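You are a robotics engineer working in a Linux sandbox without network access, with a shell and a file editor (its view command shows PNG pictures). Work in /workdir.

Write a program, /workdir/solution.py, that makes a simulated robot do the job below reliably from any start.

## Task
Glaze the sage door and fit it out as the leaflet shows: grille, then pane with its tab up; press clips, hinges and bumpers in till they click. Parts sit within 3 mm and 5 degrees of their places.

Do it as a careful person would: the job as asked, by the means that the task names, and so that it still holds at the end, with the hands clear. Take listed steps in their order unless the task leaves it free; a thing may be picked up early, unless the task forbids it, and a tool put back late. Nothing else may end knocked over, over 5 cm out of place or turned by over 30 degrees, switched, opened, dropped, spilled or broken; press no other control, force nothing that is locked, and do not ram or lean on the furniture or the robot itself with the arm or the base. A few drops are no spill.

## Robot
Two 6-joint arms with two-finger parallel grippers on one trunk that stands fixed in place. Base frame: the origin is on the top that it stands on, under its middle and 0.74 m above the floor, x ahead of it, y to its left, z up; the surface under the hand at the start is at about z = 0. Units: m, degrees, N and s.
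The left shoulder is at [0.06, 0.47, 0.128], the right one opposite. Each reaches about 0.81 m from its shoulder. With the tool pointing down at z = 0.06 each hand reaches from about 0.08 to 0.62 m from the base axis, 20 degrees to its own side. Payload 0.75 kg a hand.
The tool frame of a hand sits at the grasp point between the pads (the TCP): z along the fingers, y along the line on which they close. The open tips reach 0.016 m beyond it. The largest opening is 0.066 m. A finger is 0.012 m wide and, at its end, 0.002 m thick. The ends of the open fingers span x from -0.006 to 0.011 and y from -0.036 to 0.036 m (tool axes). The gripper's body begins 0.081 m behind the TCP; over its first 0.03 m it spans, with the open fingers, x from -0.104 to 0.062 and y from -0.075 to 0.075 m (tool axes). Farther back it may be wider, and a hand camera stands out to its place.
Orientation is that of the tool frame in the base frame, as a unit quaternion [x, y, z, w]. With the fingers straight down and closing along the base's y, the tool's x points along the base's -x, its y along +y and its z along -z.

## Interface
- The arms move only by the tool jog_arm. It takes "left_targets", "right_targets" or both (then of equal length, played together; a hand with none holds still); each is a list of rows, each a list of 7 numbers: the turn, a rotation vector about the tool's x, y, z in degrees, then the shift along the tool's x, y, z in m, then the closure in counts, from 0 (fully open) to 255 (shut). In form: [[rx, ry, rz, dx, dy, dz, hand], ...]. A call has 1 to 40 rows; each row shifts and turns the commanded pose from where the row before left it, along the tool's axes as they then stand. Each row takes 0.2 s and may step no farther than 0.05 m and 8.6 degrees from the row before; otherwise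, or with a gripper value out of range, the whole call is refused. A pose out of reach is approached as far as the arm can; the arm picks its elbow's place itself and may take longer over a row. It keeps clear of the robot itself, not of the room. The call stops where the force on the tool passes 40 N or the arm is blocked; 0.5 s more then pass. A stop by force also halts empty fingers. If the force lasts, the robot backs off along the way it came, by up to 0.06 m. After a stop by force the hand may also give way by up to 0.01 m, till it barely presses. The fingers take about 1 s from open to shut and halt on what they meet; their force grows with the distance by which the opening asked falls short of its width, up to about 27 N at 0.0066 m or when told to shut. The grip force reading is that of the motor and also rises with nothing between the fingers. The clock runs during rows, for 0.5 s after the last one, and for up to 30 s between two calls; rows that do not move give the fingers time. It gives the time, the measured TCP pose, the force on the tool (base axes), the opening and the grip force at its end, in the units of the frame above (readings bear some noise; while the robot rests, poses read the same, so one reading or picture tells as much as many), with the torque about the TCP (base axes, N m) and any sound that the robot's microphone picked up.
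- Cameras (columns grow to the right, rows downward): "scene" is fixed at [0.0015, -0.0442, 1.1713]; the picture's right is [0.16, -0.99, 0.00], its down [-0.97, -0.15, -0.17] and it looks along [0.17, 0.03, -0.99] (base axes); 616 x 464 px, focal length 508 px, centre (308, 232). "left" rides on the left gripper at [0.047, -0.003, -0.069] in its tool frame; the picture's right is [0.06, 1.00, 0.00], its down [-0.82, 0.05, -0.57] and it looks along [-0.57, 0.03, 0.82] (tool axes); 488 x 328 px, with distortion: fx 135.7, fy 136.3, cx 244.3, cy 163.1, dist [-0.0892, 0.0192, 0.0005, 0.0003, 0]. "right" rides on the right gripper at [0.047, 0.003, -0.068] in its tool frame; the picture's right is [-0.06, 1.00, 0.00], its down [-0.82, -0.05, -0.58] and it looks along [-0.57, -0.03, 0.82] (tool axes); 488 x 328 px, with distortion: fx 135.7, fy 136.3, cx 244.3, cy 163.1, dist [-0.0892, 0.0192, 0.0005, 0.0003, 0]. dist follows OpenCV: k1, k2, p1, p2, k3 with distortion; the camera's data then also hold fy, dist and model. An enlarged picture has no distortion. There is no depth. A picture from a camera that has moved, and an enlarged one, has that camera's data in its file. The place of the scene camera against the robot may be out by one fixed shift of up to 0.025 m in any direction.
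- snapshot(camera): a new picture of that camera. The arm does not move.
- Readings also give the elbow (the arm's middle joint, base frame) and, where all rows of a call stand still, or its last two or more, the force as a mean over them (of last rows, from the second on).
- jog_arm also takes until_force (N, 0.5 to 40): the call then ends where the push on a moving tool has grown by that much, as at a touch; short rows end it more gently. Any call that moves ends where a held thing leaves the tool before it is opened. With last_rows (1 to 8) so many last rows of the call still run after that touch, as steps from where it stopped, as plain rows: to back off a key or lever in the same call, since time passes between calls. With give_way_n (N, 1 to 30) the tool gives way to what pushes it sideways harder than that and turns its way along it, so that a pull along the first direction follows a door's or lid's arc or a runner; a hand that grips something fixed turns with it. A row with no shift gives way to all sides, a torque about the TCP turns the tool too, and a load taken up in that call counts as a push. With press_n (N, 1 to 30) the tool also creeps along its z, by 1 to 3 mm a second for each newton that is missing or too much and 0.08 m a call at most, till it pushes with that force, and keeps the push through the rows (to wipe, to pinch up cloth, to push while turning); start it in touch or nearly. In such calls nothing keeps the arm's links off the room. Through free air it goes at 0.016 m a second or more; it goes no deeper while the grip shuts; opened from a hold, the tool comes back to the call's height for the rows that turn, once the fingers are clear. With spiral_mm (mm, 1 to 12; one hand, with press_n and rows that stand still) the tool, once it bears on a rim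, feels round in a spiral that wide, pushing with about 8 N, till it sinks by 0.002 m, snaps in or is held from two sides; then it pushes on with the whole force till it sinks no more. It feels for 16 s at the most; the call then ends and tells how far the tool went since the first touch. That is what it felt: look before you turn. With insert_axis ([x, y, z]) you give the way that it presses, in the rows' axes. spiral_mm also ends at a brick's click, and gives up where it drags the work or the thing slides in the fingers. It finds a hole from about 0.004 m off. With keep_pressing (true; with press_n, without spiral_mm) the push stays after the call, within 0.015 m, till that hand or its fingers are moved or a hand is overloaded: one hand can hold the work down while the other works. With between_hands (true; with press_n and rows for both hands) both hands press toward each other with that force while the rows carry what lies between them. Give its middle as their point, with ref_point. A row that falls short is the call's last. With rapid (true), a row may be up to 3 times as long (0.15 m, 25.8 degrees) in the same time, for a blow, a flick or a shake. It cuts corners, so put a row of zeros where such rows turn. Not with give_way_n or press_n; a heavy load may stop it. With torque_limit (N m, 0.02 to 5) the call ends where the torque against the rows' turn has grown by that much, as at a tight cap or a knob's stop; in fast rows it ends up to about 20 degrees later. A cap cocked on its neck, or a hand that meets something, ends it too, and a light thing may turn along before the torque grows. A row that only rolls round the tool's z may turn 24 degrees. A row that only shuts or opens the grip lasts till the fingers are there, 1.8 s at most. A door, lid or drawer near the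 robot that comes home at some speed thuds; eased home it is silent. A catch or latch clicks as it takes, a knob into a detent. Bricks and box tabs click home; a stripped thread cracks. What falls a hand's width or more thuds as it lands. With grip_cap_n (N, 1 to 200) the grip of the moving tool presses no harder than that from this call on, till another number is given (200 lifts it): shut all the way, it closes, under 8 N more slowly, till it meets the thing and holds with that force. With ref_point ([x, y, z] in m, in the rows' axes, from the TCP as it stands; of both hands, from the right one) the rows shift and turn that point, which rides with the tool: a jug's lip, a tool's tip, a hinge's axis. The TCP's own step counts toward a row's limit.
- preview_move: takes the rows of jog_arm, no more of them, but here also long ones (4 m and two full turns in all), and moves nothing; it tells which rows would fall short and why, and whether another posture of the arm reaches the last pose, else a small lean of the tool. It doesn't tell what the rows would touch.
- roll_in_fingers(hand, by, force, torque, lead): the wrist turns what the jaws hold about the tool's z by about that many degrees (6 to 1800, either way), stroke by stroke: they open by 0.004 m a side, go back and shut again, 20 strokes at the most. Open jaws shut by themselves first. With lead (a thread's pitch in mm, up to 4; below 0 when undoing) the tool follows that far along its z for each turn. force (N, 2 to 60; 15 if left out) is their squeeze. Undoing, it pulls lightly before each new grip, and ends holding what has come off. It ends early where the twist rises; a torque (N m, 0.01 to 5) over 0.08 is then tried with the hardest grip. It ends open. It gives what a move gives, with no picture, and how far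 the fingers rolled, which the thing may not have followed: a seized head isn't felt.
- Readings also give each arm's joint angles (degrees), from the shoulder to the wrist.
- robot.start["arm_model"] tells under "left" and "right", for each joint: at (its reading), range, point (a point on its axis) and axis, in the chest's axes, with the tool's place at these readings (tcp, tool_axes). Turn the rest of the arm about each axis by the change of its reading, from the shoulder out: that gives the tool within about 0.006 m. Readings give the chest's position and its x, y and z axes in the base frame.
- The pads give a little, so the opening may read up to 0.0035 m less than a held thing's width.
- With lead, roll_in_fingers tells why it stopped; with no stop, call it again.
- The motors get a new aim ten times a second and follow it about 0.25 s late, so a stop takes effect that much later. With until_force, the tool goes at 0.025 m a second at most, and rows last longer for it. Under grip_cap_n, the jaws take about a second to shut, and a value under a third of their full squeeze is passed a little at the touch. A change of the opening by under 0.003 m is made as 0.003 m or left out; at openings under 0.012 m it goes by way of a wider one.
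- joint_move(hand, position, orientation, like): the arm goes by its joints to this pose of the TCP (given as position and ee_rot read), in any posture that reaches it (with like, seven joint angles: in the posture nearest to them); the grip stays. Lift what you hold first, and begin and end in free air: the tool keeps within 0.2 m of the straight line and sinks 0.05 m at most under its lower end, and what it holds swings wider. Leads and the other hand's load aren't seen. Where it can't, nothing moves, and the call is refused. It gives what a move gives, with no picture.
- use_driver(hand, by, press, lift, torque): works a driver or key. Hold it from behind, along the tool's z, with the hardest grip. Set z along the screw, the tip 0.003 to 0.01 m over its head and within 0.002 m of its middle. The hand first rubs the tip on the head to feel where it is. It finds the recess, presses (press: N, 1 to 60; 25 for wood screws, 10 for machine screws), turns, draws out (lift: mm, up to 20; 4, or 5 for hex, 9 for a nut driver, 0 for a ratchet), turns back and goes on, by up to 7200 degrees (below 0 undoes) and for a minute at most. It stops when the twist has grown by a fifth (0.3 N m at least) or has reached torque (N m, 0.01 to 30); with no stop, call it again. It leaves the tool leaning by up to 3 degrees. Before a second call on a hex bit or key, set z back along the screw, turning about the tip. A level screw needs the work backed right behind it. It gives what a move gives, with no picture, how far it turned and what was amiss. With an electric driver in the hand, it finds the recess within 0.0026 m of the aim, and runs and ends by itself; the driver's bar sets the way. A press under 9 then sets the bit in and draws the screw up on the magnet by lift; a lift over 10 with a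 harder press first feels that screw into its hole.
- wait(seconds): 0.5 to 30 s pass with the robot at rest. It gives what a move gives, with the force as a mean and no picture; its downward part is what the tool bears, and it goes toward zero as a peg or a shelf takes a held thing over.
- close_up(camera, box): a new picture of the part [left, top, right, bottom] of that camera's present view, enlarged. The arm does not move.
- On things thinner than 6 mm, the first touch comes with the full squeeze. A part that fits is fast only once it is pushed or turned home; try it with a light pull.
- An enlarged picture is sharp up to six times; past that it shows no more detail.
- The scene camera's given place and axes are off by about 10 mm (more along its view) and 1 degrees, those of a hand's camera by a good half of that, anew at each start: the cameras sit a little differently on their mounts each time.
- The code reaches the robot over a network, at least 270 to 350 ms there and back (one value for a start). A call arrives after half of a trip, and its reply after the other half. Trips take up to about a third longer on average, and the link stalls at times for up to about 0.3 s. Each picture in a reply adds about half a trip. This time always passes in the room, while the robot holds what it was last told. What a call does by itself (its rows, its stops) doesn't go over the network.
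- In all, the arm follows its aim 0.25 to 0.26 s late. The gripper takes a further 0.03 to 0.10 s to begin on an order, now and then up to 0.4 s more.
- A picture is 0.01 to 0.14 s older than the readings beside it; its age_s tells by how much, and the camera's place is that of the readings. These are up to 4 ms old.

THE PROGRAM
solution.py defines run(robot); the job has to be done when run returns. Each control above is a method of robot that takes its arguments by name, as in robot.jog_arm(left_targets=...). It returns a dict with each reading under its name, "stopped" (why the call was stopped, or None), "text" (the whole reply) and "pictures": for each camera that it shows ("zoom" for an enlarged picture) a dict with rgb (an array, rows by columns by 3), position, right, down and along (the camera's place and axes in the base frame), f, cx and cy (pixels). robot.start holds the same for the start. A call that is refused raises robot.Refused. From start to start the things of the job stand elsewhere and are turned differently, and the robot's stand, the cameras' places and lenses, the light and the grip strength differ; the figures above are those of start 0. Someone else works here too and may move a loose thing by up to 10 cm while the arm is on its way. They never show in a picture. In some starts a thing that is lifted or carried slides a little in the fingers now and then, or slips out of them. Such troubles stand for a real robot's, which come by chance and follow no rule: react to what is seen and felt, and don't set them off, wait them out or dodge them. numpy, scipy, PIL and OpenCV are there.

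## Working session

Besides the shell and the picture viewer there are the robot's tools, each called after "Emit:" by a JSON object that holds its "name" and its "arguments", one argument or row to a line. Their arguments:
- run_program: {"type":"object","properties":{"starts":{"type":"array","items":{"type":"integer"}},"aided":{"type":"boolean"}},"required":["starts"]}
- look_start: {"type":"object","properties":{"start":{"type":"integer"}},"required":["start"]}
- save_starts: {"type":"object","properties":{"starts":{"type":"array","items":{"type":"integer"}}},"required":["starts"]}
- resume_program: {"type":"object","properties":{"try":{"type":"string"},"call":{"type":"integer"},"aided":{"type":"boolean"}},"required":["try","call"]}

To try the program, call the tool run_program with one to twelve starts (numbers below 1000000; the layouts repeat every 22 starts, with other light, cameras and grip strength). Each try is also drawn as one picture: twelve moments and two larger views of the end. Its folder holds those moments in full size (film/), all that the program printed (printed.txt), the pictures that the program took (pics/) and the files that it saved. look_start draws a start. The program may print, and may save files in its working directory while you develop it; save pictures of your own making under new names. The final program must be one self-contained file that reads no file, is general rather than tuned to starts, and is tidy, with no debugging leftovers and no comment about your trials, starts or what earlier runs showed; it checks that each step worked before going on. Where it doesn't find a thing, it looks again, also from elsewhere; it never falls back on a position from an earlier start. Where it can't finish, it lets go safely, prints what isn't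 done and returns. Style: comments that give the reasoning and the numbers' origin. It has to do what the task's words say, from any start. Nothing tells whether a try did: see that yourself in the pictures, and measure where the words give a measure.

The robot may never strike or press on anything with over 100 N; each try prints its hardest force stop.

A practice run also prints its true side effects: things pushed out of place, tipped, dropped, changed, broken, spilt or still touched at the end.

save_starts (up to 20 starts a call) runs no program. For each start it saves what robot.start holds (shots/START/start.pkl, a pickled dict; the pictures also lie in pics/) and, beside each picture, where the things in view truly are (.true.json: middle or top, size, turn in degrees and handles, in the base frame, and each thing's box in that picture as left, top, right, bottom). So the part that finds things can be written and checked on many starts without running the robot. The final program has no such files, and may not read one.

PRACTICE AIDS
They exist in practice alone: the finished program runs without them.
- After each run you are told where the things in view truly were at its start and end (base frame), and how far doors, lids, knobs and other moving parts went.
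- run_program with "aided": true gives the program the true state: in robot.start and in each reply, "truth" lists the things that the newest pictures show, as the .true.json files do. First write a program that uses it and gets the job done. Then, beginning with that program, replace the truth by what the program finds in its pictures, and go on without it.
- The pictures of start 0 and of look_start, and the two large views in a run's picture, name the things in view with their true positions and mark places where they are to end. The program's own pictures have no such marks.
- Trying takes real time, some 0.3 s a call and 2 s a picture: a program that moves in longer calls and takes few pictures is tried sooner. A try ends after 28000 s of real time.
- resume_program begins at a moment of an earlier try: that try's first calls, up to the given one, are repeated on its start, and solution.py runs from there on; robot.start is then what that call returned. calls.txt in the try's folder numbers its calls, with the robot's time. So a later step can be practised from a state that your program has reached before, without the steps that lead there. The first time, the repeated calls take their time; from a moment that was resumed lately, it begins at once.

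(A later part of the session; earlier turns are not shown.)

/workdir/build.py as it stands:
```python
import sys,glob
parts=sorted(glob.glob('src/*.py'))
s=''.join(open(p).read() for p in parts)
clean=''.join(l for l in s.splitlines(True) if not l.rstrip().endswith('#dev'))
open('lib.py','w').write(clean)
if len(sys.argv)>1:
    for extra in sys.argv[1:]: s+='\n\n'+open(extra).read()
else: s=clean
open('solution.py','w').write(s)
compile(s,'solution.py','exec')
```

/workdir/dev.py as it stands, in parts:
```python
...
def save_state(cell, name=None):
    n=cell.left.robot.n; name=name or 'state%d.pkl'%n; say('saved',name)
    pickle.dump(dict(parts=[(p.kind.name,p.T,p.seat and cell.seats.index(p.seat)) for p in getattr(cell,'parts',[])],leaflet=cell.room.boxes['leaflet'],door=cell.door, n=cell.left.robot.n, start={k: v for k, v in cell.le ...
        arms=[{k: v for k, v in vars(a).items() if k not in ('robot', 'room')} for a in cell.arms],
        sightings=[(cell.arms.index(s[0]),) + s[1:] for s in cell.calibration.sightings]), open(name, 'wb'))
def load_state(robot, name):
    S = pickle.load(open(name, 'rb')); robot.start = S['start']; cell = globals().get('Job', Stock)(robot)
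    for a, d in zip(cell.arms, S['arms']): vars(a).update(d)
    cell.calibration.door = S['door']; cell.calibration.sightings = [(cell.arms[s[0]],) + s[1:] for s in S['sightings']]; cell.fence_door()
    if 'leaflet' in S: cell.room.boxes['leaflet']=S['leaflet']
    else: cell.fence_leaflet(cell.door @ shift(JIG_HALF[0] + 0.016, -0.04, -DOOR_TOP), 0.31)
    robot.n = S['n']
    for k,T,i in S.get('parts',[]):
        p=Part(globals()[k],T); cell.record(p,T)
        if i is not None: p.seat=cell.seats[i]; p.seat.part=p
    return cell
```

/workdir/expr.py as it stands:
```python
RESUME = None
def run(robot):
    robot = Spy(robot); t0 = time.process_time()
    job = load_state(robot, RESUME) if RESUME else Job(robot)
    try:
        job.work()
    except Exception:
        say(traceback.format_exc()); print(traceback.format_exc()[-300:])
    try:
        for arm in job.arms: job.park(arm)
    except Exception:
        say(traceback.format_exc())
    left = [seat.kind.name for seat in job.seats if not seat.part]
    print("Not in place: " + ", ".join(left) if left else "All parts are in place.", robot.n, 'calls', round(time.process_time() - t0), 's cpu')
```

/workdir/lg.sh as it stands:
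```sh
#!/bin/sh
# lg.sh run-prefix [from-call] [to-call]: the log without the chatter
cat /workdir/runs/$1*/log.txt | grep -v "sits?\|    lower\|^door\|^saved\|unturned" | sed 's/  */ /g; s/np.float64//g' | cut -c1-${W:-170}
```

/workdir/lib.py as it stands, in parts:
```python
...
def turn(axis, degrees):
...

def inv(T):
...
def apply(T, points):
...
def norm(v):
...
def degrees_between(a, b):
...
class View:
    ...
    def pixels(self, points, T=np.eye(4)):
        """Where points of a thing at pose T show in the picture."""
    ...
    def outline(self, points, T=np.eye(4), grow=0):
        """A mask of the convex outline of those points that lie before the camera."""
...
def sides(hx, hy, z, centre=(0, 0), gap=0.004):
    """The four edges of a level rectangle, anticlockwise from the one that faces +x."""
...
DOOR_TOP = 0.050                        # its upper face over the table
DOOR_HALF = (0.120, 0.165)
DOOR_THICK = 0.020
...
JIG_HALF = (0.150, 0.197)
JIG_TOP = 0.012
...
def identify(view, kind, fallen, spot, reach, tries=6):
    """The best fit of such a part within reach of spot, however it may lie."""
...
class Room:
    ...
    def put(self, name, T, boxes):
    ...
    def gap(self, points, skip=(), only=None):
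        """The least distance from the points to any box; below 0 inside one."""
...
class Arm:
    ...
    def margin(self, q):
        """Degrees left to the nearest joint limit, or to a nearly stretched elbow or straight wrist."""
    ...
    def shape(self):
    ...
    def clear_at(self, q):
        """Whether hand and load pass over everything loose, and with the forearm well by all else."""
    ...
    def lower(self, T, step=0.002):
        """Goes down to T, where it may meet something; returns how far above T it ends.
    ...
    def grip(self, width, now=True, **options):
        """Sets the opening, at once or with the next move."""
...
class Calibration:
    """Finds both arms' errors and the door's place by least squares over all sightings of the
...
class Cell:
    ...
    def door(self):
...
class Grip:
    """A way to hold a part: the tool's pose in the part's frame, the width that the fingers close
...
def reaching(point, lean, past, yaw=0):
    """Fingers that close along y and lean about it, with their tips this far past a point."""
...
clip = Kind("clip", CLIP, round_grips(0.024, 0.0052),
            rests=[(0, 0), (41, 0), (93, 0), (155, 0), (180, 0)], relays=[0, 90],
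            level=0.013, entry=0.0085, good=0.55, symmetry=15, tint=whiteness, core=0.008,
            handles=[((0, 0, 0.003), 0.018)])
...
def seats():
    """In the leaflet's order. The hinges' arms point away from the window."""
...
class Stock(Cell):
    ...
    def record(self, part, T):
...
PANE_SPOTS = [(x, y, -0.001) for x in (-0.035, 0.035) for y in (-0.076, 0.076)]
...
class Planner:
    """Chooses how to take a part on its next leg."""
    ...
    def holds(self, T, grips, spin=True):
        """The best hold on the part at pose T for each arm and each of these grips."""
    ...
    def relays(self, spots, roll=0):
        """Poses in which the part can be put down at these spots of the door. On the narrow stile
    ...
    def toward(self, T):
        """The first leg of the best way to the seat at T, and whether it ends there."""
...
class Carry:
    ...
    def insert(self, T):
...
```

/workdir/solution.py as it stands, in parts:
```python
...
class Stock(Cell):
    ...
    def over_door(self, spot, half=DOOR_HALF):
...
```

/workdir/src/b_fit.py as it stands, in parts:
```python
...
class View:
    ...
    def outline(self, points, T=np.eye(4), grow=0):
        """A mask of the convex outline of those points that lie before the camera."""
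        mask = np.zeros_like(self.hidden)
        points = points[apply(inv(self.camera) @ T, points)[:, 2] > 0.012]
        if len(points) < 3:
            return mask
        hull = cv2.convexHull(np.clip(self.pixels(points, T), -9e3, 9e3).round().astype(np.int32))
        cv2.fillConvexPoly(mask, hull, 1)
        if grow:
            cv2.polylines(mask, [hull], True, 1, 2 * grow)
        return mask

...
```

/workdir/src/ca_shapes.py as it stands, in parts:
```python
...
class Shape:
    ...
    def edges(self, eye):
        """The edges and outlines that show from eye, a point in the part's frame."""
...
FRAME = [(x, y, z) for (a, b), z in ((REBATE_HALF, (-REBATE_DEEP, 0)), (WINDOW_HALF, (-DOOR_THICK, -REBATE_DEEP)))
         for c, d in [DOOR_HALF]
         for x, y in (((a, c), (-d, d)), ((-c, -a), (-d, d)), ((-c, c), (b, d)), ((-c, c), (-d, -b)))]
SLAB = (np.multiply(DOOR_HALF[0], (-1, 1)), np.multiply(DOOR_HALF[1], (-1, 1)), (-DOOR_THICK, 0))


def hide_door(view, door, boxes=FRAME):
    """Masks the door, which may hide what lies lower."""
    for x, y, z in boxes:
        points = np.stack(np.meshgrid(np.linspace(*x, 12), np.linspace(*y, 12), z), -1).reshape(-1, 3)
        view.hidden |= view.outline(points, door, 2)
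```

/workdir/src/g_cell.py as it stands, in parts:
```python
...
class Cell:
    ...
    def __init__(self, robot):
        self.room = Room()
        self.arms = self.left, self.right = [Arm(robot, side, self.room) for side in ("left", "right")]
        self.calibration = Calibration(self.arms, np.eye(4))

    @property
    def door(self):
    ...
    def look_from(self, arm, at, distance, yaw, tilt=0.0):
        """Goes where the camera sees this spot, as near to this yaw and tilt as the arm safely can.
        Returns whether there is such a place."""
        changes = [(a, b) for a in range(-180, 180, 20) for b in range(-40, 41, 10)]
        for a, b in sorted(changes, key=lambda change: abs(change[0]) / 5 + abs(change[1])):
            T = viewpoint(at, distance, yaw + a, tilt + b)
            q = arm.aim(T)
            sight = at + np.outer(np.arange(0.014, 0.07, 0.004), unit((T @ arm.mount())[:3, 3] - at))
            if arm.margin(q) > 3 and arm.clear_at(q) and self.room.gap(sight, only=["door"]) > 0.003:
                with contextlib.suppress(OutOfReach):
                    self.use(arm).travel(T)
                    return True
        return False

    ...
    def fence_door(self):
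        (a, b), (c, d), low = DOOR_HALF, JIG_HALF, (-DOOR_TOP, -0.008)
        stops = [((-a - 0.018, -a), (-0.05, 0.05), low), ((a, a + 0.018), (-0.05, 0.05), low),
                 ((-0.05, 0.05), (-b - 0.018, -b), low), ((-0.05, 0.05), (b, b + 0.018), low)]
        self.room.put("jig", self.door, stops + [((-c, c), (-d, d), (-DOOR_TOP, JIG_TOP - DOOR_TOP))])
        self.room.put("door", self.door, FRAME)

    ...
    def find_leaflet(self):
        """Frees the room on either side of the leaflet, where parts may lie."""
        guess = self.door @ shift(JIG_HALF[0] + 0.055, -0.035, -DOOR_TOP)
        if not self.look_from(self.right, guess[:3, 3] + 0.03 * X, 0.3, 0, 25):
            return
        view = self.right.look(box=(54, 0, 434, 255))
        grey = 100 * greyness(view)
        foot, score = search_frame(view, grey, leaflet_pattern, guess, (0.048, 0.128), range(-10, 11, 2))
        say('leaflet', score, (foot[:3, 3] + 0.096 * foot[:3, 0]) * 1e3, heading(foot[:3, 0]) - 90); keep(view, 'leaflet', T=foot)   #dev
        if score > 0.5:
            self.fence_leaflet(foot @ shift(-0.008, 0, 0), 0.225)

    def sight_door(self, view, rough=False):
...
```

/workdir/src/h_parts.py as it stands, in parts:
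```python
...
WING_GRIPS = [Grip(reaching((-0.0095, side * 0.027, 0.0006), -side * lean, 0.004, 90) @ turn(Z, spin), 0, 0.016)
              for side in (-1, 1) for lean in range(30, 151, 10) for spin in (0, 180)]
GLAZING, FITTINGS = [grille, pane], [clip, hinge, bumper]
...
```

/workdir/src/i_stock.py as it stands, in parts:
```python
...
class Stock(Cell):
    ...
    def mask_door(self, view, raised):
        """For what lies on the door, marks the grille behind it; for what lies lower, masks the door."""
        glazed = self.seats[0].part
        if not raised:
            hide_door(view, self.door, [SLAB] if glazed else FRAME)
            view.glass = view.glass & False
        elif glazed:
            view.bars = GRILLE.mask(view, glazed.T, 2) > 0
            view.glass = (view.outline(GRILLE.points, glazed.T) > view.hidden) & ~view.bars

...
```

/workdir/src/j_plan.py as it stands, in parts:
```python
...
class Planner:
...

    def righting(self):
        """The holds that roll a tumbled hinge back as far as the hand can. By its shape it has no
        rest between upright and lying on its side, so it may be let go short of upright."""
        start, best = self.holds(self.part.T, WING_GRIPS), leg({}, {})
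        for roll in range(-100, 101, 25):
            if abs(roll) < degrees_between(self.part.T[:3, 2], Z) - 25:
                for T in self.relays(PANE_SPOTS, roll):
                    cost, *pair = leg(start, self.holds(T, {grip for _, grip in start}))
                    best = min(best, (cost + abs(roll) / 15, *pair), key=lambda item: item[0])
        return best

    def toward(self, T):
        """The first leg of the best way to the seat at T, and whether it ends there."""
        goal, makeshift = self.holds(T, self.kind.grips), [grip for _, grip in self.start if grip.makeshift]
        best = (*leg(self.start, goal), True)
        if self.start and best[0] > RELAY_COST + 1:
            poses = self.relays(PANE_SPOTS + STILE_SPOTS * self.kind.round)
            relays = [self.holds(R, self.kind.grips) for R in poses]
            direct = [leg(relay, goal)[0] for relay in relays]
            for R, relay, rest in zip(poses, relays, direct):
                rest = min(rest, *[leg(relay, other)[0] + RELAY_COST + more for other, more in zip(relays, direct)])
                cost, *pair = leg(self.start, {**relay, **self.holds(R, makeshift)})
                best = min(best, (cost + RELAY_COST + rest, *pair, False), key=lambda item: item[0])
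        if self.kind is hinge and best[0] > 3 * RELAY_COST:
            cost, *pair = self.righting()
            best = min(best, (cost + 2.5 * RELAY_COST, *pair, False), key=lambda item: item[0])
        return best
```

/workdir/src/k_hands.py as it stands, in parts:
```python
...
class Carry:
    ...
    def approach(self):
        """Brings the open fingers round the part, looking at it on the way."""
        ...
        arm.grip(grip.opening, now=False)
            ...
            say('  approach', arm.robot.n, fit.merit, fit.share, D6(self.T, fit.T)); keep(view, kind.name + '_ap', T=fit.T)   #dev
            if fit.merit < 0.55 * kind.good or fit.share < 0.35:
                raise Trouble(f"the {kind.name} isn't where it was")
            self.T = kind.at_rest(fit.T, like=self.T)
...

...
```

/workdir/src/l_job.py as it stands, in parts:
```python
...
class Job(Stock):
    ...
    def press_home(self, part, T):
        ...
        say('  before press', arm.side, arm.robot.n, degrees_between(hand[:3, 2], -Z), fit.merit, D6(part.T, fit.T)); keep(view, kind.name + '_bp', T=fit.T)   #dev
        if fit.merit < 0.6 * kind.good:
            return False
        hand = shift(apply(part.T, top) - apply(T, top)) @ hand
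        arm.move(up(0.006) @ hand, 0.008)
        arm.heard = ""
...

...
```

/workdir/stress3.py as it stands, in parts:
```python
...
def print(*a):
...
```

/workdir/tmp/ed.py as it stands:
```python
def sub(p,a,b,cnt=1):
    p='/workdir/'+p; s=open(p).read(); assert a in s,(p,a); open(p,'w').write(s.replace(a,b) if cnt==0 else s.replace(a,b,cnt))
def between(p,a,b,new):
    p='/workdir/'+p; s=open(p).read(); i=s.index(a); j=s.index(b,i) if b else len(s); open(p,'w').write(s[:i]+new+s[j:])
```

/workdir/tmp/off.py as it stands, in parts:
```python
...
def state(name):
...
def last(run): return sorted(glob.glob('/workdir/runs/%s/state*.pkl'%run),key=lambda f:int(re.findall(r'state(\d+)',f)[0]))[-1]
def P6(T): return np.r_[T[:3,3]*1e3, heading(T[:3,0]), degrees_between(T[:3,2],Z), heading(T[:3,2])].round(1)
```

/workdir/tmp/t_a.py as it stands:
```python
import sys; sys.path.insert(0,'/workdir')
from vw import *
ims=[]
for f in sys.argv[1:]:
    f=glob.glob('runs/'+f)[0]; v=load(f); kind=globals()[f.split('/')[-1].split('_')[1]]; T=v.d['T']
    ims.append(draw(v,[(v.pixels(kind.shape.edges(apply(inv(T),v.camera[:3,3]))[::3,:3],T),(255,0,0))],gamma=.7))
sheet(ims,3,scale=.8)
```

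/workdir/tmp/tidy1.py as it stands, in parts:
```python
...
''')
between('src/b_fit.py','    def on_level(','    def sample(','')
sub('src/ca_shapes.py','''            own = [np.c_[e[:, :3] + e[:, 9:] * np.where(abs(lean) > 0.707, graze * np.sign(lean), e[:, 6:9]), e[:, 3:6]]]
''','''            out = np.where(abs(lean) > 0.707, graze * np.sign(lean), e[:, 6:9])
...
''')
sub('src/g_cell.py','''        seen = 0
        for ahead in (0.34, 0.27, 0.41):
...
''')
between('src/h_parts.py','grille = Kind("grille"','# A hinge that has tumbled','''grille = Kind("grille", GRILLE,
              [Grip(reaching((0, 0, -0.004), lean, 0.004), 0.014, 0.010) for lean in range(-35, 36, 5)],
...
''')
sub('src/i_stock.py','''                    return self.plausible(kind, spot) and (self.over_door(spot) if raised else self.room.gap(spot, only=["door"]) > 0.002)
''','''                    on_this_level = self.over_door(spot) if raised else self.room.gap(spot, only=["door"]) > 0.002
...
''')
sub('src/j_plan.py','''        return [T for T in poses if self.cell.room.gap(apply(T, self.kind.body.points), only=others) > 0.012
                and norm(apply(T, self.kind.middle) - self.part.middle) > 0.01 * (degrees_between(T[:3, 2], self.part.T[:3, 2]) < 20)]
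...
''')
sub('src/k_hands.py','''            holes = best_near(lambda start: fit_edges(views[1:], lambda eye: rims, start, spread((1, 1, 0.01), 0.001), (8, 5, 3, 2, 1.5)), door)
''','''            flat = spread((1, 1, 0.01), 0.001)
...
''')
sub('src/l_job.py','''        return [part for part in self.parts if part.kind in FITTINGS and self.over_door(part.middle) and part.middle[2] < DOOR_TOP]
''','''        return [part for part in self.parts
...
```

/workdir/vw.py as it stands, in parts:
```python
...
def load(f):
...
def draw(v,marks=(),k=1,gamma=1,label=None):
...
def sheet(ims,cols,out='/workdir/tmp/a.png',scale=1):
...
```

```bash
cd /workdir; cp -r src tmp/src_v1; python3 - <<'E'
import sys; sys.path.insert(0,'tmp')
from ed import *
sub('src/ca_shapes.py','''SLAB = (np.multiply(DOOR_HALF[0], (-1, 1)), np.multiply(DOOR_HALF[1], (-1, 1)), (-DOOR_THICK, 0))


def hide_door(view, door, boxes=FRAME):
    """Masks the door, which may hide what lies lower."""
    for x, y, z in boxes:
        points = np.stack(np.meshgrid(np.linspace(*x, 12), np.linspace(*y, 12), z), -1).reshape(-1, 3)
        view.hidden |= view.outline(points, door, 2)
''','''SLAB = (np.multiply(DOOR_HALF[0], (-1, 1)), np.multiply(DOOR_HALF[1], (-1, 1)), (-DOOR_THICK, 0))
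# The jig's four blocks, which stop the door at the middle of its sides.
STOPS = [(x, y, (JIG_TOP - DOOR_TOP, -0.008)) for (a, b), along in [(DOOR_HALF, (-0.05, 0.05))] for x, y in
         (((a, a + 0.018), along), ((-a - 0.018, -a), along), (along, (b, b + 0.018)), (along, (-b - 0.018, -b)))]


def hide(view, T, boxes):
    """Masks the boxes of a thing at pose T."""
    for x, y, z in boxes:
        points = np.stack(np.meshgrid(np.linspace(*x, 12), np.linspace(*y, 12), z), -1).reshape(-1, 3)
        view.hidden |= view.outline(points, T, 2)
''')
between('src/g_cell.py','''        (a, b), (c, d), low = DOOR_HALF''','''        self.room.put("door"''','''        a, b = JIG_HALF
        self.room.put("jig", self.door, STOPS + [((-a, a), (-b, b), (-DOOR_TOP, JIG_TOP - DOOR_TOP))])
''')
sub('src/g_cell.py','''        self.calibration = Calibration(self.arms, np.eye(4))
''','''        self.calibration = Calibration(self.arms, np.eye(4))
        self.leaflet = None             # the middle of its foot, with x running up its face
''')
sub('src/g_cell.py','''        if score > 0.5:
            self.fence_leaflet''','''        if score > 0.5:
            self.leaflet = foot @ turn(Y, 33 - 90)
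            self.fence_leaflet''')
sub('src/g_cell.py','''            if arm.margin(q) > 3 and arm.clear_at(q) and self.room.gap(sight, only=["door"]) > 0.003:
''','''            in_sight = distance > 0.2 or self.room.gap(sight, only=["door", "jig"]) > 0.003
            if arm.margin(q) > 3 and arm.clear_at(q) and in_sight:
''')
sub('src/g_cell.py','''        Returns whether there is such a place."""
        changes''','''        A look from afar is meant for the spot's surroundings, so the spot itself may be covered.
        Returns whether there is such a place."""
        changes''')
between('src/i_stock.py','''        """For what lies on the door, marks''','''        elif glazed:''','''        """For what lies on the door, marks the grille behind it. For what lies lower, masks the door
        and the jig's blocks, which may cover it, and the leaflet, which is as white as a clip."""
        glazed = self.seats[0].part
        if not raised:
            hide(view, self.door, STOPS + ([SLAB] if glazed else FRAME))
            if self.leaflet is not None:
                hide(view, self.leaflet, [((0, 0.32), (-0.21, 0.21), (0, 0))])
            view.glass = view.glass & False
''')
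sub('dev.py',"leaflet=cell.room.boxes['leaflet'],","leaflet=cell.room.boxes['leaflet'],face=cell.leaflet,")
sub('dev.py',"    robot.n = S['n']\n","    robot.n = S['n']; cell.leaflet = S.get('face')\n")
E
grep -n "hide_door" src/* tmp/*.py | head; python3 build.py; cat > tmp/t_leaf.py <<'E'
from off import *
cell=state(last('041_start154'))
foot=load(glob.glob('/workdir/runs/041_start154/v*leaflet.pkl')[0]).d['T']; cell.leaflet=foot@turn(Y,-57)
ims=[]
for n in (274,276,278,280,284,494,496,500,510,544):
    v=load(glob.glob('/workdir/runs/041_start154/v%d_*'%n)[0])
    old=identify(v,clip,True,apply(v.d['T'],clip.middle),0.015)
    cell.mask_door(v,False)
    f=identify(v,clip,True,np.array([.506,.016,.011]),0.015)
    print(n,round(old.merit,2),P6(old.T),'|',round(f.merit,2),round(f.share,2),P6(f.T))
    v.raw=np.where(v.hidden[...,None]>0,v.raw*[1,.6,1],v.raw).astype(np.uint8)
    ims.append(draw(v,[(v.pixels(clip.shape.edges(apply(inv(f.T),v.camera[:3,3]))[::3,:3],f.T),(255,0,0))],gamma=.7))
sheet(ims,4,scale=.65)
E
cd tmp; python3 t_leaf.py
```

```text
tmp/clean_v1.py:485:def hide_door(view, door, boxes=FRAME):
tmp/clean_v1.py:1529:            hide_door(view, self.door, [SLAB] if glazed else FRAME)
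tmp/sol_032.py:460:def hide_door(view, door, boxes=FRAME):
tmp/sol_032.py:1408:            hide_door(view, self.door, [SLAB] if glazed else FRAME)
tmp/t_id.py:7:        if name in ('clip','bumper','hinge'): hide_door(v,door(n))
tmp/t_plan.py:16:            if kind in FITTINGS and at[2]<.03: hide_door(v,c.door)
tmp/t_sv.py:10:        hide_door(v,D)
274 0.3 [ 508.6   16.6   11.7 -142.1  152.6   20.3] | 0.74 0.89 [ 510.8   16.4   12.9   -8.8   95.5 -161.9]
276 0.11 [529.   29.    8.4   0.7   1.1 102.8] | 0.64 0.69 [503.8  15.2   8.5  -7.   40.1   5.2]
278 0.52 [ 510.8   17.3   10.1  -62.8   91.6 -160.9] | 0.62 0.7 [ 510.5   17.    11.    -7.3   91.7 -160.5]
280 0.07 [526.3   1.2   9.5 148.9  92.9  30.5] | 0.64 0.71 [503.9  14.4   9.2  -6.1  39.7   4.7]
284 0.14 [531.   15.6   5.6   6.1   2.4   7.6] | 0.65 0.72 [504.1  14.9   9.   -4.9  39.6   5. ]
494 0.07 [ 511.8   14.9   14.8 -179.2  155.7    6.6] | 0.74 0.98 [503.3  15.    9.    5.2  39.7   5.9]
496 -0.05 [ 521.1   15.4    5.8 -174.9  178.3   30.1] | 0.88 0.88 [503.6  15.2   9.4   4.4  39.5   1.1]
500 0.14 [526.5   7.4  14.1  84.3  38.9  79.6] | 0.62 0.72 [503.6  15.1   9.    7.   39.4   6.1]
510 0.14 [527.4   6.7  11.2 159.3  92.5 -38.4] | 0.61 0.69 [504.2  15.2   9.4  -3.2  39.4   7. ]
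544 0.18 [531.1  13.   17.3 174.1  37.1 159.9] | 0.65 0.76 [503.1  14.3  10.1   5.6  40.2   4.2]
```

View /workdir/tmp/a.png

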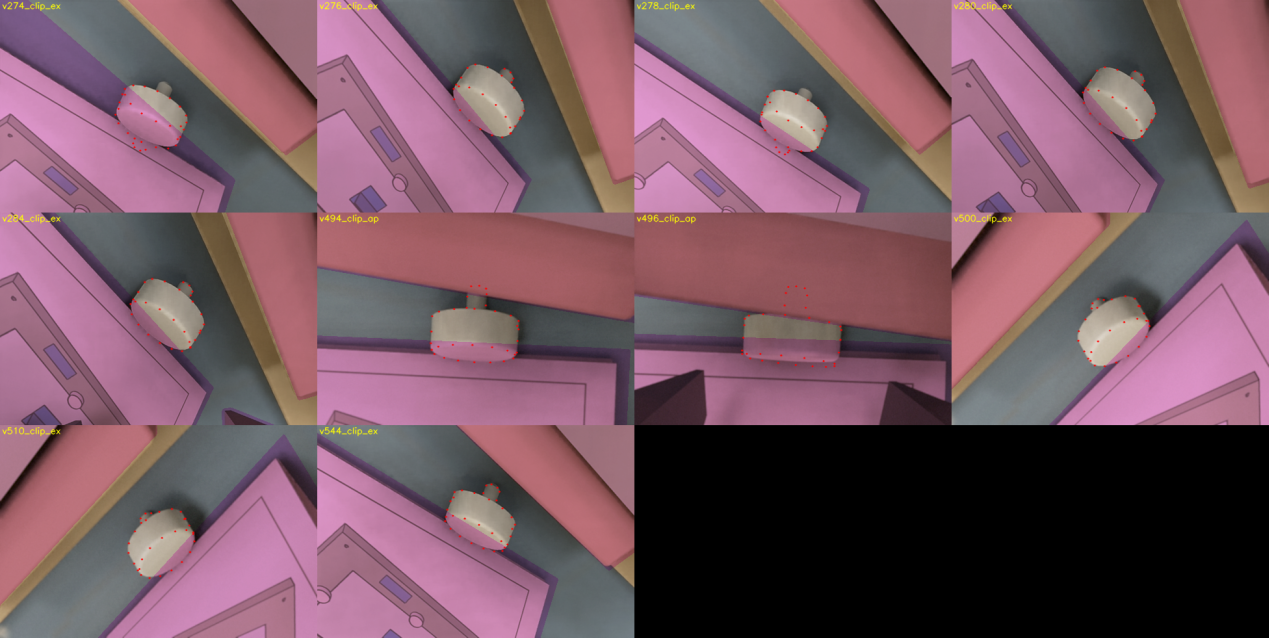

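```bash
cd /workdir; python3 - <<'E'
import sys; sys.path.insert(0,'tmp')
from ed import *
sub('src/b_fit.py','''        hull = cv2.convexHull(np.clip(self.pixels(points, T), -9e3, 9e3).round().astype(np.int32))
''','''        uv = self.pixels(points, T)
        hull = cv2.convexHull((uv / np.maximum(1, abs(uv).max(1, keepdims=True) / 9e3)).round().astype(np.int32))
''')
E
python3 build.py; cd tmp; python3 t_leaf.py | head -3; cd ..; W=150 ./lg.sh 041_start161 | sed -n '131,180p' | cut -c1-140; ls runs/041_start161/state*
```

```text
274 0.3 [ 508.6   16.6   11.7 -142.1  152.6   20.3] | 0.66 0.75 [504.7  15.3   8.7   3.2  39.5   5.5]
276 0.11 [529.   29.    8.4   0.7   1.1 102.8] | 0.64 0.69 [503.8  15.2   8.5  -7.   40.1   5.2]
278 0.52 [ 510.8   17.3   10.1  -62.8   91.6 -160.9] | 0.62 0.7 [ 510.5   17.    11.    -7.3   91.7 -160.5]
TROUBLE 268 the right arm stopped on its way (the held thing left the tool)
scan 272 [0.39 0. 0.02] [('clip', (0.57), 425, -7, 54)]
 examine clip 274 0.558 0.764 [430.1 -2.1 46.6 177.2 179.7 15.1]
 examine clip 276 0.608 0.789 [430.3 -1.7 46.3 170.8 179. 93.1]
 examined clip [((0.56), (0.59)), ((0.61), (0.56))] [430.3 -1.9 46.3 169.2 179.4 67.2]
LEG clip right 276 costs 2.319 4.334 [ 395.6 -119.9 12.5 121.3 93. -58.7] tilts [33, 60] w 0.024 to [414.8 97.3 50. 75. 0. 0. ] True
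 approach 278 0.504 0.633 [-1.18 0.15 0.43 -0.18 2.83 -0.45]
 approach 280 0.567 0.690 [ 0.43 -0.16 -0.15 0.43 1.75 -0.05]
 round it 285 [ 0.44 2.02 -2.01 -0.54 0.21 0.21] [-1.6 -0.6 3.9]
 round it 288 [ 0.78 1.64 -1.9 -0.43 0.26 0.41] [ 0.8 -0.9 4.6]
 round it 291 [ 0.83 1.33 -1.86 -0.45 0.32 0.14] [0.5 0.1 3.9]
 gripped 292 21.600 [ 1.22 2.41 -1.28 -0.75 0.24 0.05]
 in hand 294 0.593 0.689 [-0.03 0.23 -1.18 2.77 1.19 0. ] w 21.600
 in hand 296 0.195 0.697 [-0.44 -0.13 0.01 0.04 0.63 0. ] w 21.600
 door 298 0.879 232 [-0.75 0.73 0.01]
 hole 0.833 10 [-0.91 0.72 0.01]
 lined up 300 [ 0.19 -0.33 9.37 -0.05 0.25 0.03]
 peck 302 [ 1.86 -0.15 0.74] [-0.45 -0.63 0.03] [-0.2 -0.8 0.7] 
 peck 307 [ 0.58 0.83 -3.32] [-0.38 -0.99 0.04] [1.1 1.9 0.2] 
 down 309 [ 0.45 -0.24 4.9 -0.89 -1.36 0.1 ] [ 0.4 -0.5 0.1]
 in hand 312 0.248 0.750 [-0.53 -0.22 0.18 -1.06 -1.22 -0.06] w 21.200
 door 314 0.942 260 [-0.6 0.6 0.1]
 hole 0.667 8 [-0.75 0.59 0.1 ]
 lined up 316 [ 0.81 0.64 11.69 0.16 -0.21 0.05]
 peck 319 [1.36 0.94 1.28] [-0.25 -0.77 -0.03] [ 1. -0.1 0.7] 
 peck 323 [1.39 0.77 0.73] [-0.04 -1.15 -0.11] [0.2 1. 4.9] 
 peck 327 [0.32 1.37 0.85] [-0.4 -0.95 -0.03] [ 0. -0.1 1.9] 
 peck 330 [ 0.68 -0.51 0.66] [-0.02 -0.58 -0.17] [-0.5 -1.3 1.4] 
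 peck 334 [-0.16 0.47 1.02] [ 0.2 -0.89 -0.43] [0.7 0.6 5.2] 
 peck 338 [ 0.75 -0.5 0.8 ] [ 0.08 -0.93 -0.23] [0.3 0.5 4.6] 
 peck 342 [-0.06 2.02 0.97] [-0.21 -0.73 -0.1 ] [ 0.6 -0.8 0. ] 
TROUBLE 343 the clip doesn't go into its place
 examine clip 351 0.656 0.806 [ 395.8 -118.3 12.4 78.9 94. -62.7]
 examine clip 353 0.503 0.788 [ 395.7 -118.4 12.4 161.3 94.6 -62.4]
 examined clip [((0.66), (0.5)), ((0.5), (0.65))] [ 395.8 -118.3 12.3 162.2 94.3 -62.5]
LEG clip right 353 costs 1.156 1.562 [ 395.8 -118.3 12.2 -62.5 93. -62.5] tilts [43, 50] w 0.024 to [300.8 20.5 57.4 -90. 0. 0. ] False
 approach 355 0.252 0.650 [ 0.87 0.12 1.5 2.07 -6.12 1.64]
TROUBLE 355 the clip isn't where it was
 examine clip 359 0.669 0.833 [ 395.6 -118.2 11.7 48.6 93.9 -62.9]
 examine clip 361 0.479 0.760 [ 396. -118.3 12.6 178. 94.6 -62.6]
 examined clip [((0.67), (0.47)), ((0.48), (0.67))] [ 395.8 -118.2 12.1 175.2 94.2 -62.7]
LEG clip right 361 costs 1.156 1.562 [ 395.8 -118.2 12. -62.7 93. -62.7] tilts [43, 50] w 0.024 to [300.8 20.5 57.4 -90. 0. 0. ] False
 approach 363 0.245 0.600 [ 0.62 -0.36 -0.08 -2.25 -7.2 0.99]
TROUBLE 363 the clip isn't where it was
 examine clip 367 0.656 0.806 [ 395.9 -118.5 12.5 107.1 93.9 -62.8]
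 examine clip 369 0.486 0.765 [ 395.9 -118.6 12.8 162.2 94.8 -62.5]
 examined clip [((0.66), (0.47)), ((0.49), (0.65))] [ 395.9 -118.5 12.6 164.3 94.3 -62.7]
LEG clip right 369 costs 1.156 1.562 [ 395.9 -118.5 12.4 -62.7 93. -62.7] tilts [43, 50] w 0.024 to [300.8 20.5 57.4 -90. 0. 0. ] False
 approach 371 0.243 0.625 [ 0.26 -0.37 -0.05 -2.43 -5.99 -0.87]
TROUBLE 371 the clip isn't where it was
runs/041_start161/state113.pkl
runs/041_start161/state139.pkl
runs/041_start161/state164.pkl
runs/041_start161/state489.pkl
runs/041_start161/state544.pkl
runs/041_start161/state55.pkl
runs/041_start161/state595.pkl
runs/041_start161/state734.pkl
runs/041_start161/state828.pkl
```

```bash
cd /workdir; python3 tmp/t_a.py '041_start161/v351*' '041_start161/v353*' '041_start161/v355*' '041_start161/v363*' '041_start161/v278*' '041_start161/v296*' 2>&1 | tail -3; W=150 ./lg.sh 041_start161 | sed -n '262,275p;323,330p;366,372p' | cut -c1-140; grep -h -B1 "TROUBLE.*where it was" runs/03[2-9]*/log.txt runs/04[01]*/log.txt | grep approach | awk '{print $3, $4}' | sort -n | awk '$2>0.45' | tr '\n' ';'
```

```text
LEG clip right 481 costs 1.156 1.562 [ 395.8 -118.4 12.1 -62.7 93. -62.7] tilts [43, 50] w 0.024 to [300.8 20.5 57.4 -90. 0. 0. ] False
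 approach 483 0.218 0.557 [ 0.39 -0.05 -0.51 0.77 -7.82 -1.74]
TROUBLE 483 the clip isn't where it was
 examine clip 487 0.672 0.833 [ 395.8 -118.4 12.3 93.8 94. -62.8]
 examine clip 489 0.480 0.745 [ 395.9 -118.8 13.1 148.5 95. -62.7]
 examined clip [((0.67), (0.48)), ((0.48), (0.65))] [ 395.8 -118.6 12.6 104.9 94.6 -62.5]
GIVEN UP clip fitting a clip fails again and again
SEAT clip [ 0. 124.5]
LEG clip right 489 costs 0.002 0.005 [ 395.8 -118.6 12.5 -62.5 93. -62.5] tilts [2, 2] w 0.024 to [300.7 20.4 61.2 45.4 93. 45.4] False
 approach 491 0.625 0.755 [ 1.01 0.14 -0.29 -0.53 -2.3 1.19]
 approach 493 0.571 0.690 [-0.26 0.05 0.37 0.31 -2.15 -0.3 ]
 round it 498 [ 0.4 -0.39 1.48 -0.02 0.05 0.11] [1.4 1.1 4. ]
 gripped 499 22.200 [-0.04 -1.06 1.25 0.17 -0.07 0.11]
 in hand 501 0.451 0.732 [-2.07 -0.19 -0.76 -1.88 -0.53 0. ] w 22.200
SEAT clip [-79.5 0. ]
 examine clip 597 0.574 0.736 [ 430.3 -1.9 46.5 -179.3 179.5 66.3]
 examine clip 599 0.594 0.761 [430.5 -1.7 46.4 170.2 178.9 108.8]
 examined clip [((0.57), (0.6)), ((0.59), (0.58))] [430.4 -1.8 46.4 179.3 179.2 91. ]
TROUBLE 599 no hand can take a clip as it lies
 examine clip 601 0.582 0.800 [430.1 -2.1 46.5 178.3 179.6 28. ]
 examine clip 603 0.607 0.789 [430.3 -1.9 46.5 179.4 179.3 92.6]
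 examined clip [((0.58), (0.6)), ((0.61), (0.57))] [430.2 -2. 46.4 177.6 179.4 71.2]
 examined clip [((0.58), (0.71)), ((0.75), (0.56))] [ 429.9 -2. 46.6 -180. 179.8 55.9]
TROUBLE 639 no hand can take a clip as it lies
LEG clip left 639 costs 7.704 5.103 [429.9 -2. 46.6 105. 180. 0. ] tilts [45, 42] w 0.005 to [300.8 20.7 61.2 -89.6 93. -89.6] False
 approach 642 0.304 0.598 [ 0.74 0.2 -0.04 0.09 -0.11 0.6 ]
 approach 644 0.199 0.481 [-0.04 -0.01 -0.02 -0.02 -0.07 0.07]
TROUBLE 644 the clip isn't where it was
 examine clip 648 0.567 0.745 [429.8 -1.4 47.6 173.5 179.6 -60.4]
0.193 0.539;0.199 0.481;0.217 0.588;0.218 0.557;0.222 0.575;0.233 0.625;0.242 0.519;0.242 0.608;0.242 0.633;0.243 0.625;0.245 0.528;0.245 0.600;0.246 0.613;0.246 0.637;0.250 0.595;0.252 0.650;0.256 0.625;0.262 0.542;0.265 0.650;0.266 0.551;0.266 0.557;0.268 0.557;0.272 0.566;0.276 0.566;0.276 0.662;0.282 0.696;0.284 0.684;0.299 0.594;
```

View /workdir/tmp/a.png

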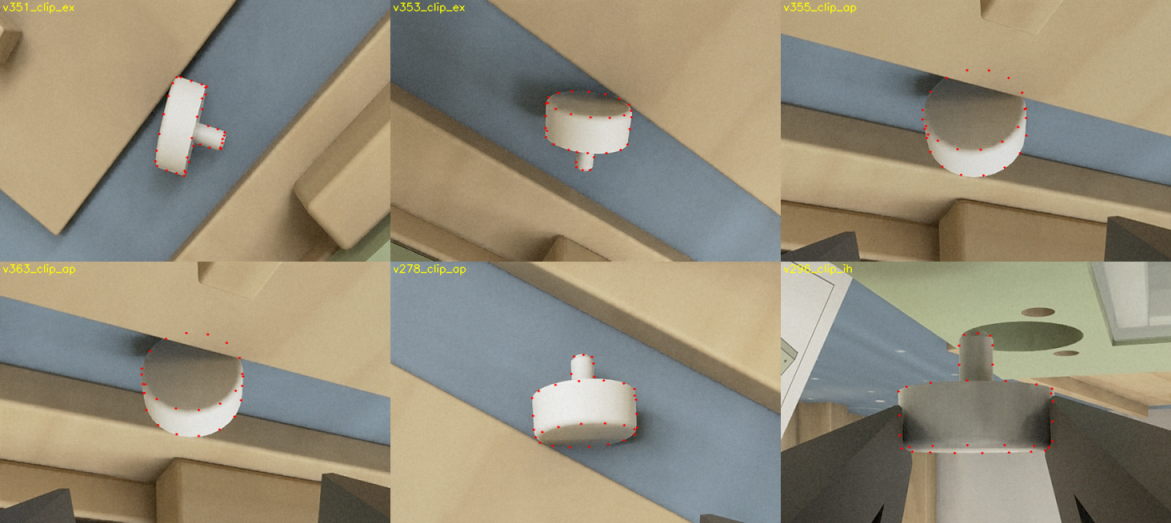

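```bash
cd /workdir; python3 - <<'E'
import glob,re,numpy as np
rows=[]
for d in sorted(glob.glob('runs/03[2-9]_*')+glob.glob('runs/04[01]_*')):
    try: L=open(d+'/log.txt').read().split('\n')
    except: continue
    for i,l in enumerate(L):
        if l.startswith('TROUBLE') and 'where it was' in l:
            leg=[x for x in L[:i] if x.startswith('LEG')][-1]; kind=leg.split()[1]
            a=np.array(re.findall(r'\[([^\]]*)\]',leg)[0].split()[:3],float)
            ap=L[i-1].split()
            if ap[0]!='approach': continue
            nxt=[x for x in L[i+1:i+5] if x.strip().startswith('examined '+kind)]
            dist=None
            if nxt and L[i+1].strip().startswith('examine'):
                c=np.array(re.findall(r'\[([^\]]*)\]',nxt[0])[-1].split()[:3],float); dist=np.linalg.norm(c-a)
            rows.append((kind,float(ap[3]),float(ap[2]),d[5:],dist))
from collections import Counter
for k in ('grille','pane','clip','hinge','bumper'):
    R=sorted(r for r in rows if r[0]==k and r[3]!='041_start161')
    print(k,'gone:',[round(r[1],2) for r in R if r[4] is None or r[4]>4])
    print(k,'there:',[(round(r[1],2),round(r[2],2),r[3]) for r in R if r[4] is not None and r[4]<=4])
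E
```

```text
grille gone: []
grille there: []
pane gone: []
pane there: []
clip gone: [0.0, 0.1, 0.1, 0.13, 0.17, 0.17, 0.54]
clip there: []
hinge gone: [0.1]
hinge there: []
bumper gone: [0.05, 0.1, 0.12, 0.19, 0.2]
bumper there: [(0.14, -0.09, '033_start79'), (0.14, -0.09, '033_start79'), (0.21, 0.24, '033_start79'), (0.31, 0.32, '033_start79'), (0.34, 0.32, '033_start79')]
```

```bash
cd /workdir; grep -H "before press" runs/03[2-9]*/log.txt runs/04[01]*/log.txt | awk '{print $7, $1}' | sort -n | head -14 | tr '\n' ';'; echo; grep -h "before press" runs/03[2-9]*/log.txt runs/04[01]*/log.txt | wc -l; echo approach; grep -H " approach" runs/039*/log.txt runs/04[01]*/log.txt | grep -v start161 | awk '$5>0.3{print $4, $5}' | sort -n | head -20 | tr '\n' ';'; echo; echo "trouble kinds"; cat runs/039*/log.txt runs/040*/log.txt | grep TROUBLE | cut -d' ' -f3- | sed 's/[0-9]\+/N/g' | sort | uniq -c | sort -rn
```

```text
-0.343 runs/041_start161/log.txt:;0.528 runs/039_start135/log.txt:;0.540 runs/039_start133/log.txt:;0.563 runs/032_start69/log.txt:;0.564 runs/039_start139/log.txt:;0.567 runs/038_start126/log.txt:;0.578 runs/041_start158/log.txt:;0.587 runs/033_start82/log.txt:;0.588 runs/035_start113/log.txt:;0.599 runs/038_start125/log.txt:;0.602 runs/040_start149/log.txt:;0.604 runs/038_start127/log.txt:;0.609 runs/038_start124/log.txt:;0.612 runs/038_start121/log.txt:;
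541
approach
0.193 0.539;0.329 0.551;0.339 0.756;0.357 0.651;0.364 0.731;0.378 0.553;0.390 0.500;0.399 0.663;0.400 0.773;0.407 0.708;0.408 0.631;0.409 0.679;0.409 0.733;0.409 0.736;0.411 0.700;0.419 0.792;0.425 0.841;0.430 0.663;0.433 0.704;0.433 0.748;
trouble kinds
     24 no hand can take a bumper as it lies
     10 the bumper isn't in the fingers as it was
     10 something keeps the fingers from the bumper
      4 the right arm stopped on its way (the held thing left the tool)
      3 the clip isn't where it was
      3 the clip doesn't go into its place
      2 something keeps the fingers from the clip
      1 the left arm stopped on its way (the held thing left the tool)
      1 the fingers closed to N mm on the hinge
      1 the clip isn't in the fingers as it was
      1 the bumper isn't where it was
```

```bash
cd /workdir; python3 - <<'E'
import sys; sys.path.insert(0,'tmp')
from ed import *
sub('src/k_hands.py','''            if fit.merit < 0.55 * kind.good or fit.share < 0.35:
                raise''','''            # Shade can spoil the colour test. Where a part has gone, 0.2 of its edges at most still fit.
            if fit.share < (0.35 if fit.merit > 0.55 * kind.good else 0.45):
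                self.cell.failures.append(self.T @ grip.pose)
                raise''')
sub('src/l_job.py','''        if fit.merit < 0.6 * kind.good:
            return False
''','''        if fit.merit < 0.6 * kind.good:
            self.failures.append(hand)
            return False
''')
E
python3 build.py; cat > tmp/t_159.py <<'E'
from off import *
import time
cell=state('/workdir/runs/041_start159/state566.pkl')
hs=[p for p in cell.parts if p.kind is hinge]
for p in hs: print(P6(p.T), p.seat is not None)
free=[p for p in hs if not p.seat][0]; other=[p for p in hs if p.seat][0]
T=cell.door@cell.seats[7].T
def show():
    t=time.time(); pl=Planner(cell,free); c,a,b,last=pl.toward(T); print(len(pl.start),c,a and (a.arm.side,a.cost,degrees_between((a.T@a.grip.pose)[:3,2],-Z)),b and P6(b.T),round(time.time()-t))
show()
cell.parts.remove(other); del cell.room.boxes[other]
show()
E
cd tmp; python3 t_159.py
```

```text
[432.1 193.7  50.   -0.2   0.    0. ] True
[499.4 212.1  23.1 -92.8 179.  -80.8] False
0 inf None None 2
0 inf None None 2
```

```bash
cd /workdir; cat >> tmp/t_159.py <<'E'
cell.record(other,other.T)
pl=Planner(cell,free); pl.headroom=0.036
G=[Grip(reaching((-0.0095, side * 0.027, 0.0006), -side * lean, 0.004, 90) @ turn(Z, spin), 0, 0.016) for side in (-1, 1) for lean in range(30, 211, 10) for spin in (0, 180)]
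st=pl.holds(free.T,G)
for (arm,g),h in st.items(): print(arm.side,G.index(g)//2%19*10+30,G.index(g)//38,round(h.cost,1),round(degrees_between((h.T@g.pose)[:3,2],-Z)))
for roll in (-100,100,125,-125,150,-150,180):
    print(roll,min([leg(st,pl.holds(T,{g for _,g in st}))[0] for T in pl.relays(PANE_SPOTS,roll)],default=None))
E
cd tmp; python3 t_159.py
```

```text
[432.1 193.7  50.   -0.2   0.    0. ] True
[499.4 212.1  23.1 -92.8 179.  -80.8] False
0 inf None None 2
0 inf None None 2
left 180 0 0.0 1
left 190 0 2.2 10
-100 inf
100 inf
125 5.144894691845607
-125 5.1448946918456
150 3.8818477113109284
-150 3.881847711310923
180 3.3452238638107588
```

```bash
cd /workdir; python3 - <<'E'
import sys; sys.path.insert(0,'tmp')
from ed import *
sub('src/k_hands.py',"# Shade can spoil the colour test. Where a part has gone, 0.2 of its edges at most still fit.","# Shade can spoil the colour test. Bare table or wood fits about a fifth of a part's edges.")
sub('src/h_parts.py',"for lean in range(30, 151, 10) for spin","for lean in range(30, 191, 10) for spin")
between('src/j_plan.py','''    def righting(self):''','''    def toward(''','''    def righting(self):
        """The holds that roll a tumbled hinge back as far as the hand can. By its shape it has no
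        rest between upright and lying on its side, so it may be let go short of upright. One that
        lies on its back with no room for that comes onto the pane as it is."""
        start, best = self.holds(self.part.T, WING_GRIPS), leg({}, {})
        tilt = degrees_between(self.part.T[:3, 2], Z)
        rolls = [roll for roll in range(-100, 101, 25) if abs(roll) < tilt - 25]
        for roll in rolls + [180] * (tilt > 125 and not self.cell.over_door(self.part.middle)):
            for T in self.relays(PANE_SPOTS, roll):
                cost, *pair = leg(start, self.holds(T, {grip for _, grip in start}))
                best = min(best, (cost + abs(roll) / 15, *pair), key=lambda item: item[0])
        return best

''')
E
python3 build.py; cd tmp; python3 t_159.py | head -4; cd ..; diff tmp/clean_v1.py solution.py | grep -c '^[<>]'; cat mk.sh
```

```text
[432.1 193.7  50.   -0.2   0.    0. ] True
[499.4 212.1  23.1 -92.8 179.  -80.8] False
0 25.34522386381076 ('left', np.float64(0.00709886381075911), 0.9874390273499248) [280.   18.1  93.7  -0.2 159.  179.8] 2
0 24.168765842978402 ('left', np.float64(1.2552300689529572), 10.250477825331341) [278.2  24.3  82.5  -0.2  99.3 -93.8] 2
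52
#!/bin/sh
# mk.sh [state.pkl]: development build, optionally resuming from a saved state
cd /workdir
if [ -n "$1" ]; then sed "s#^RESUME = None#RESUME = '/workdir/$1'#" expr.py > tmp/expr_.py; else cp expr.py tmp/expr_.py; fi
python3 build.py dev.py tmp/expr_.py
```

```bash
cd /workdir
python3 build.py dev.py stress.py stress3.py expr.py
```

```text
(no output)
```

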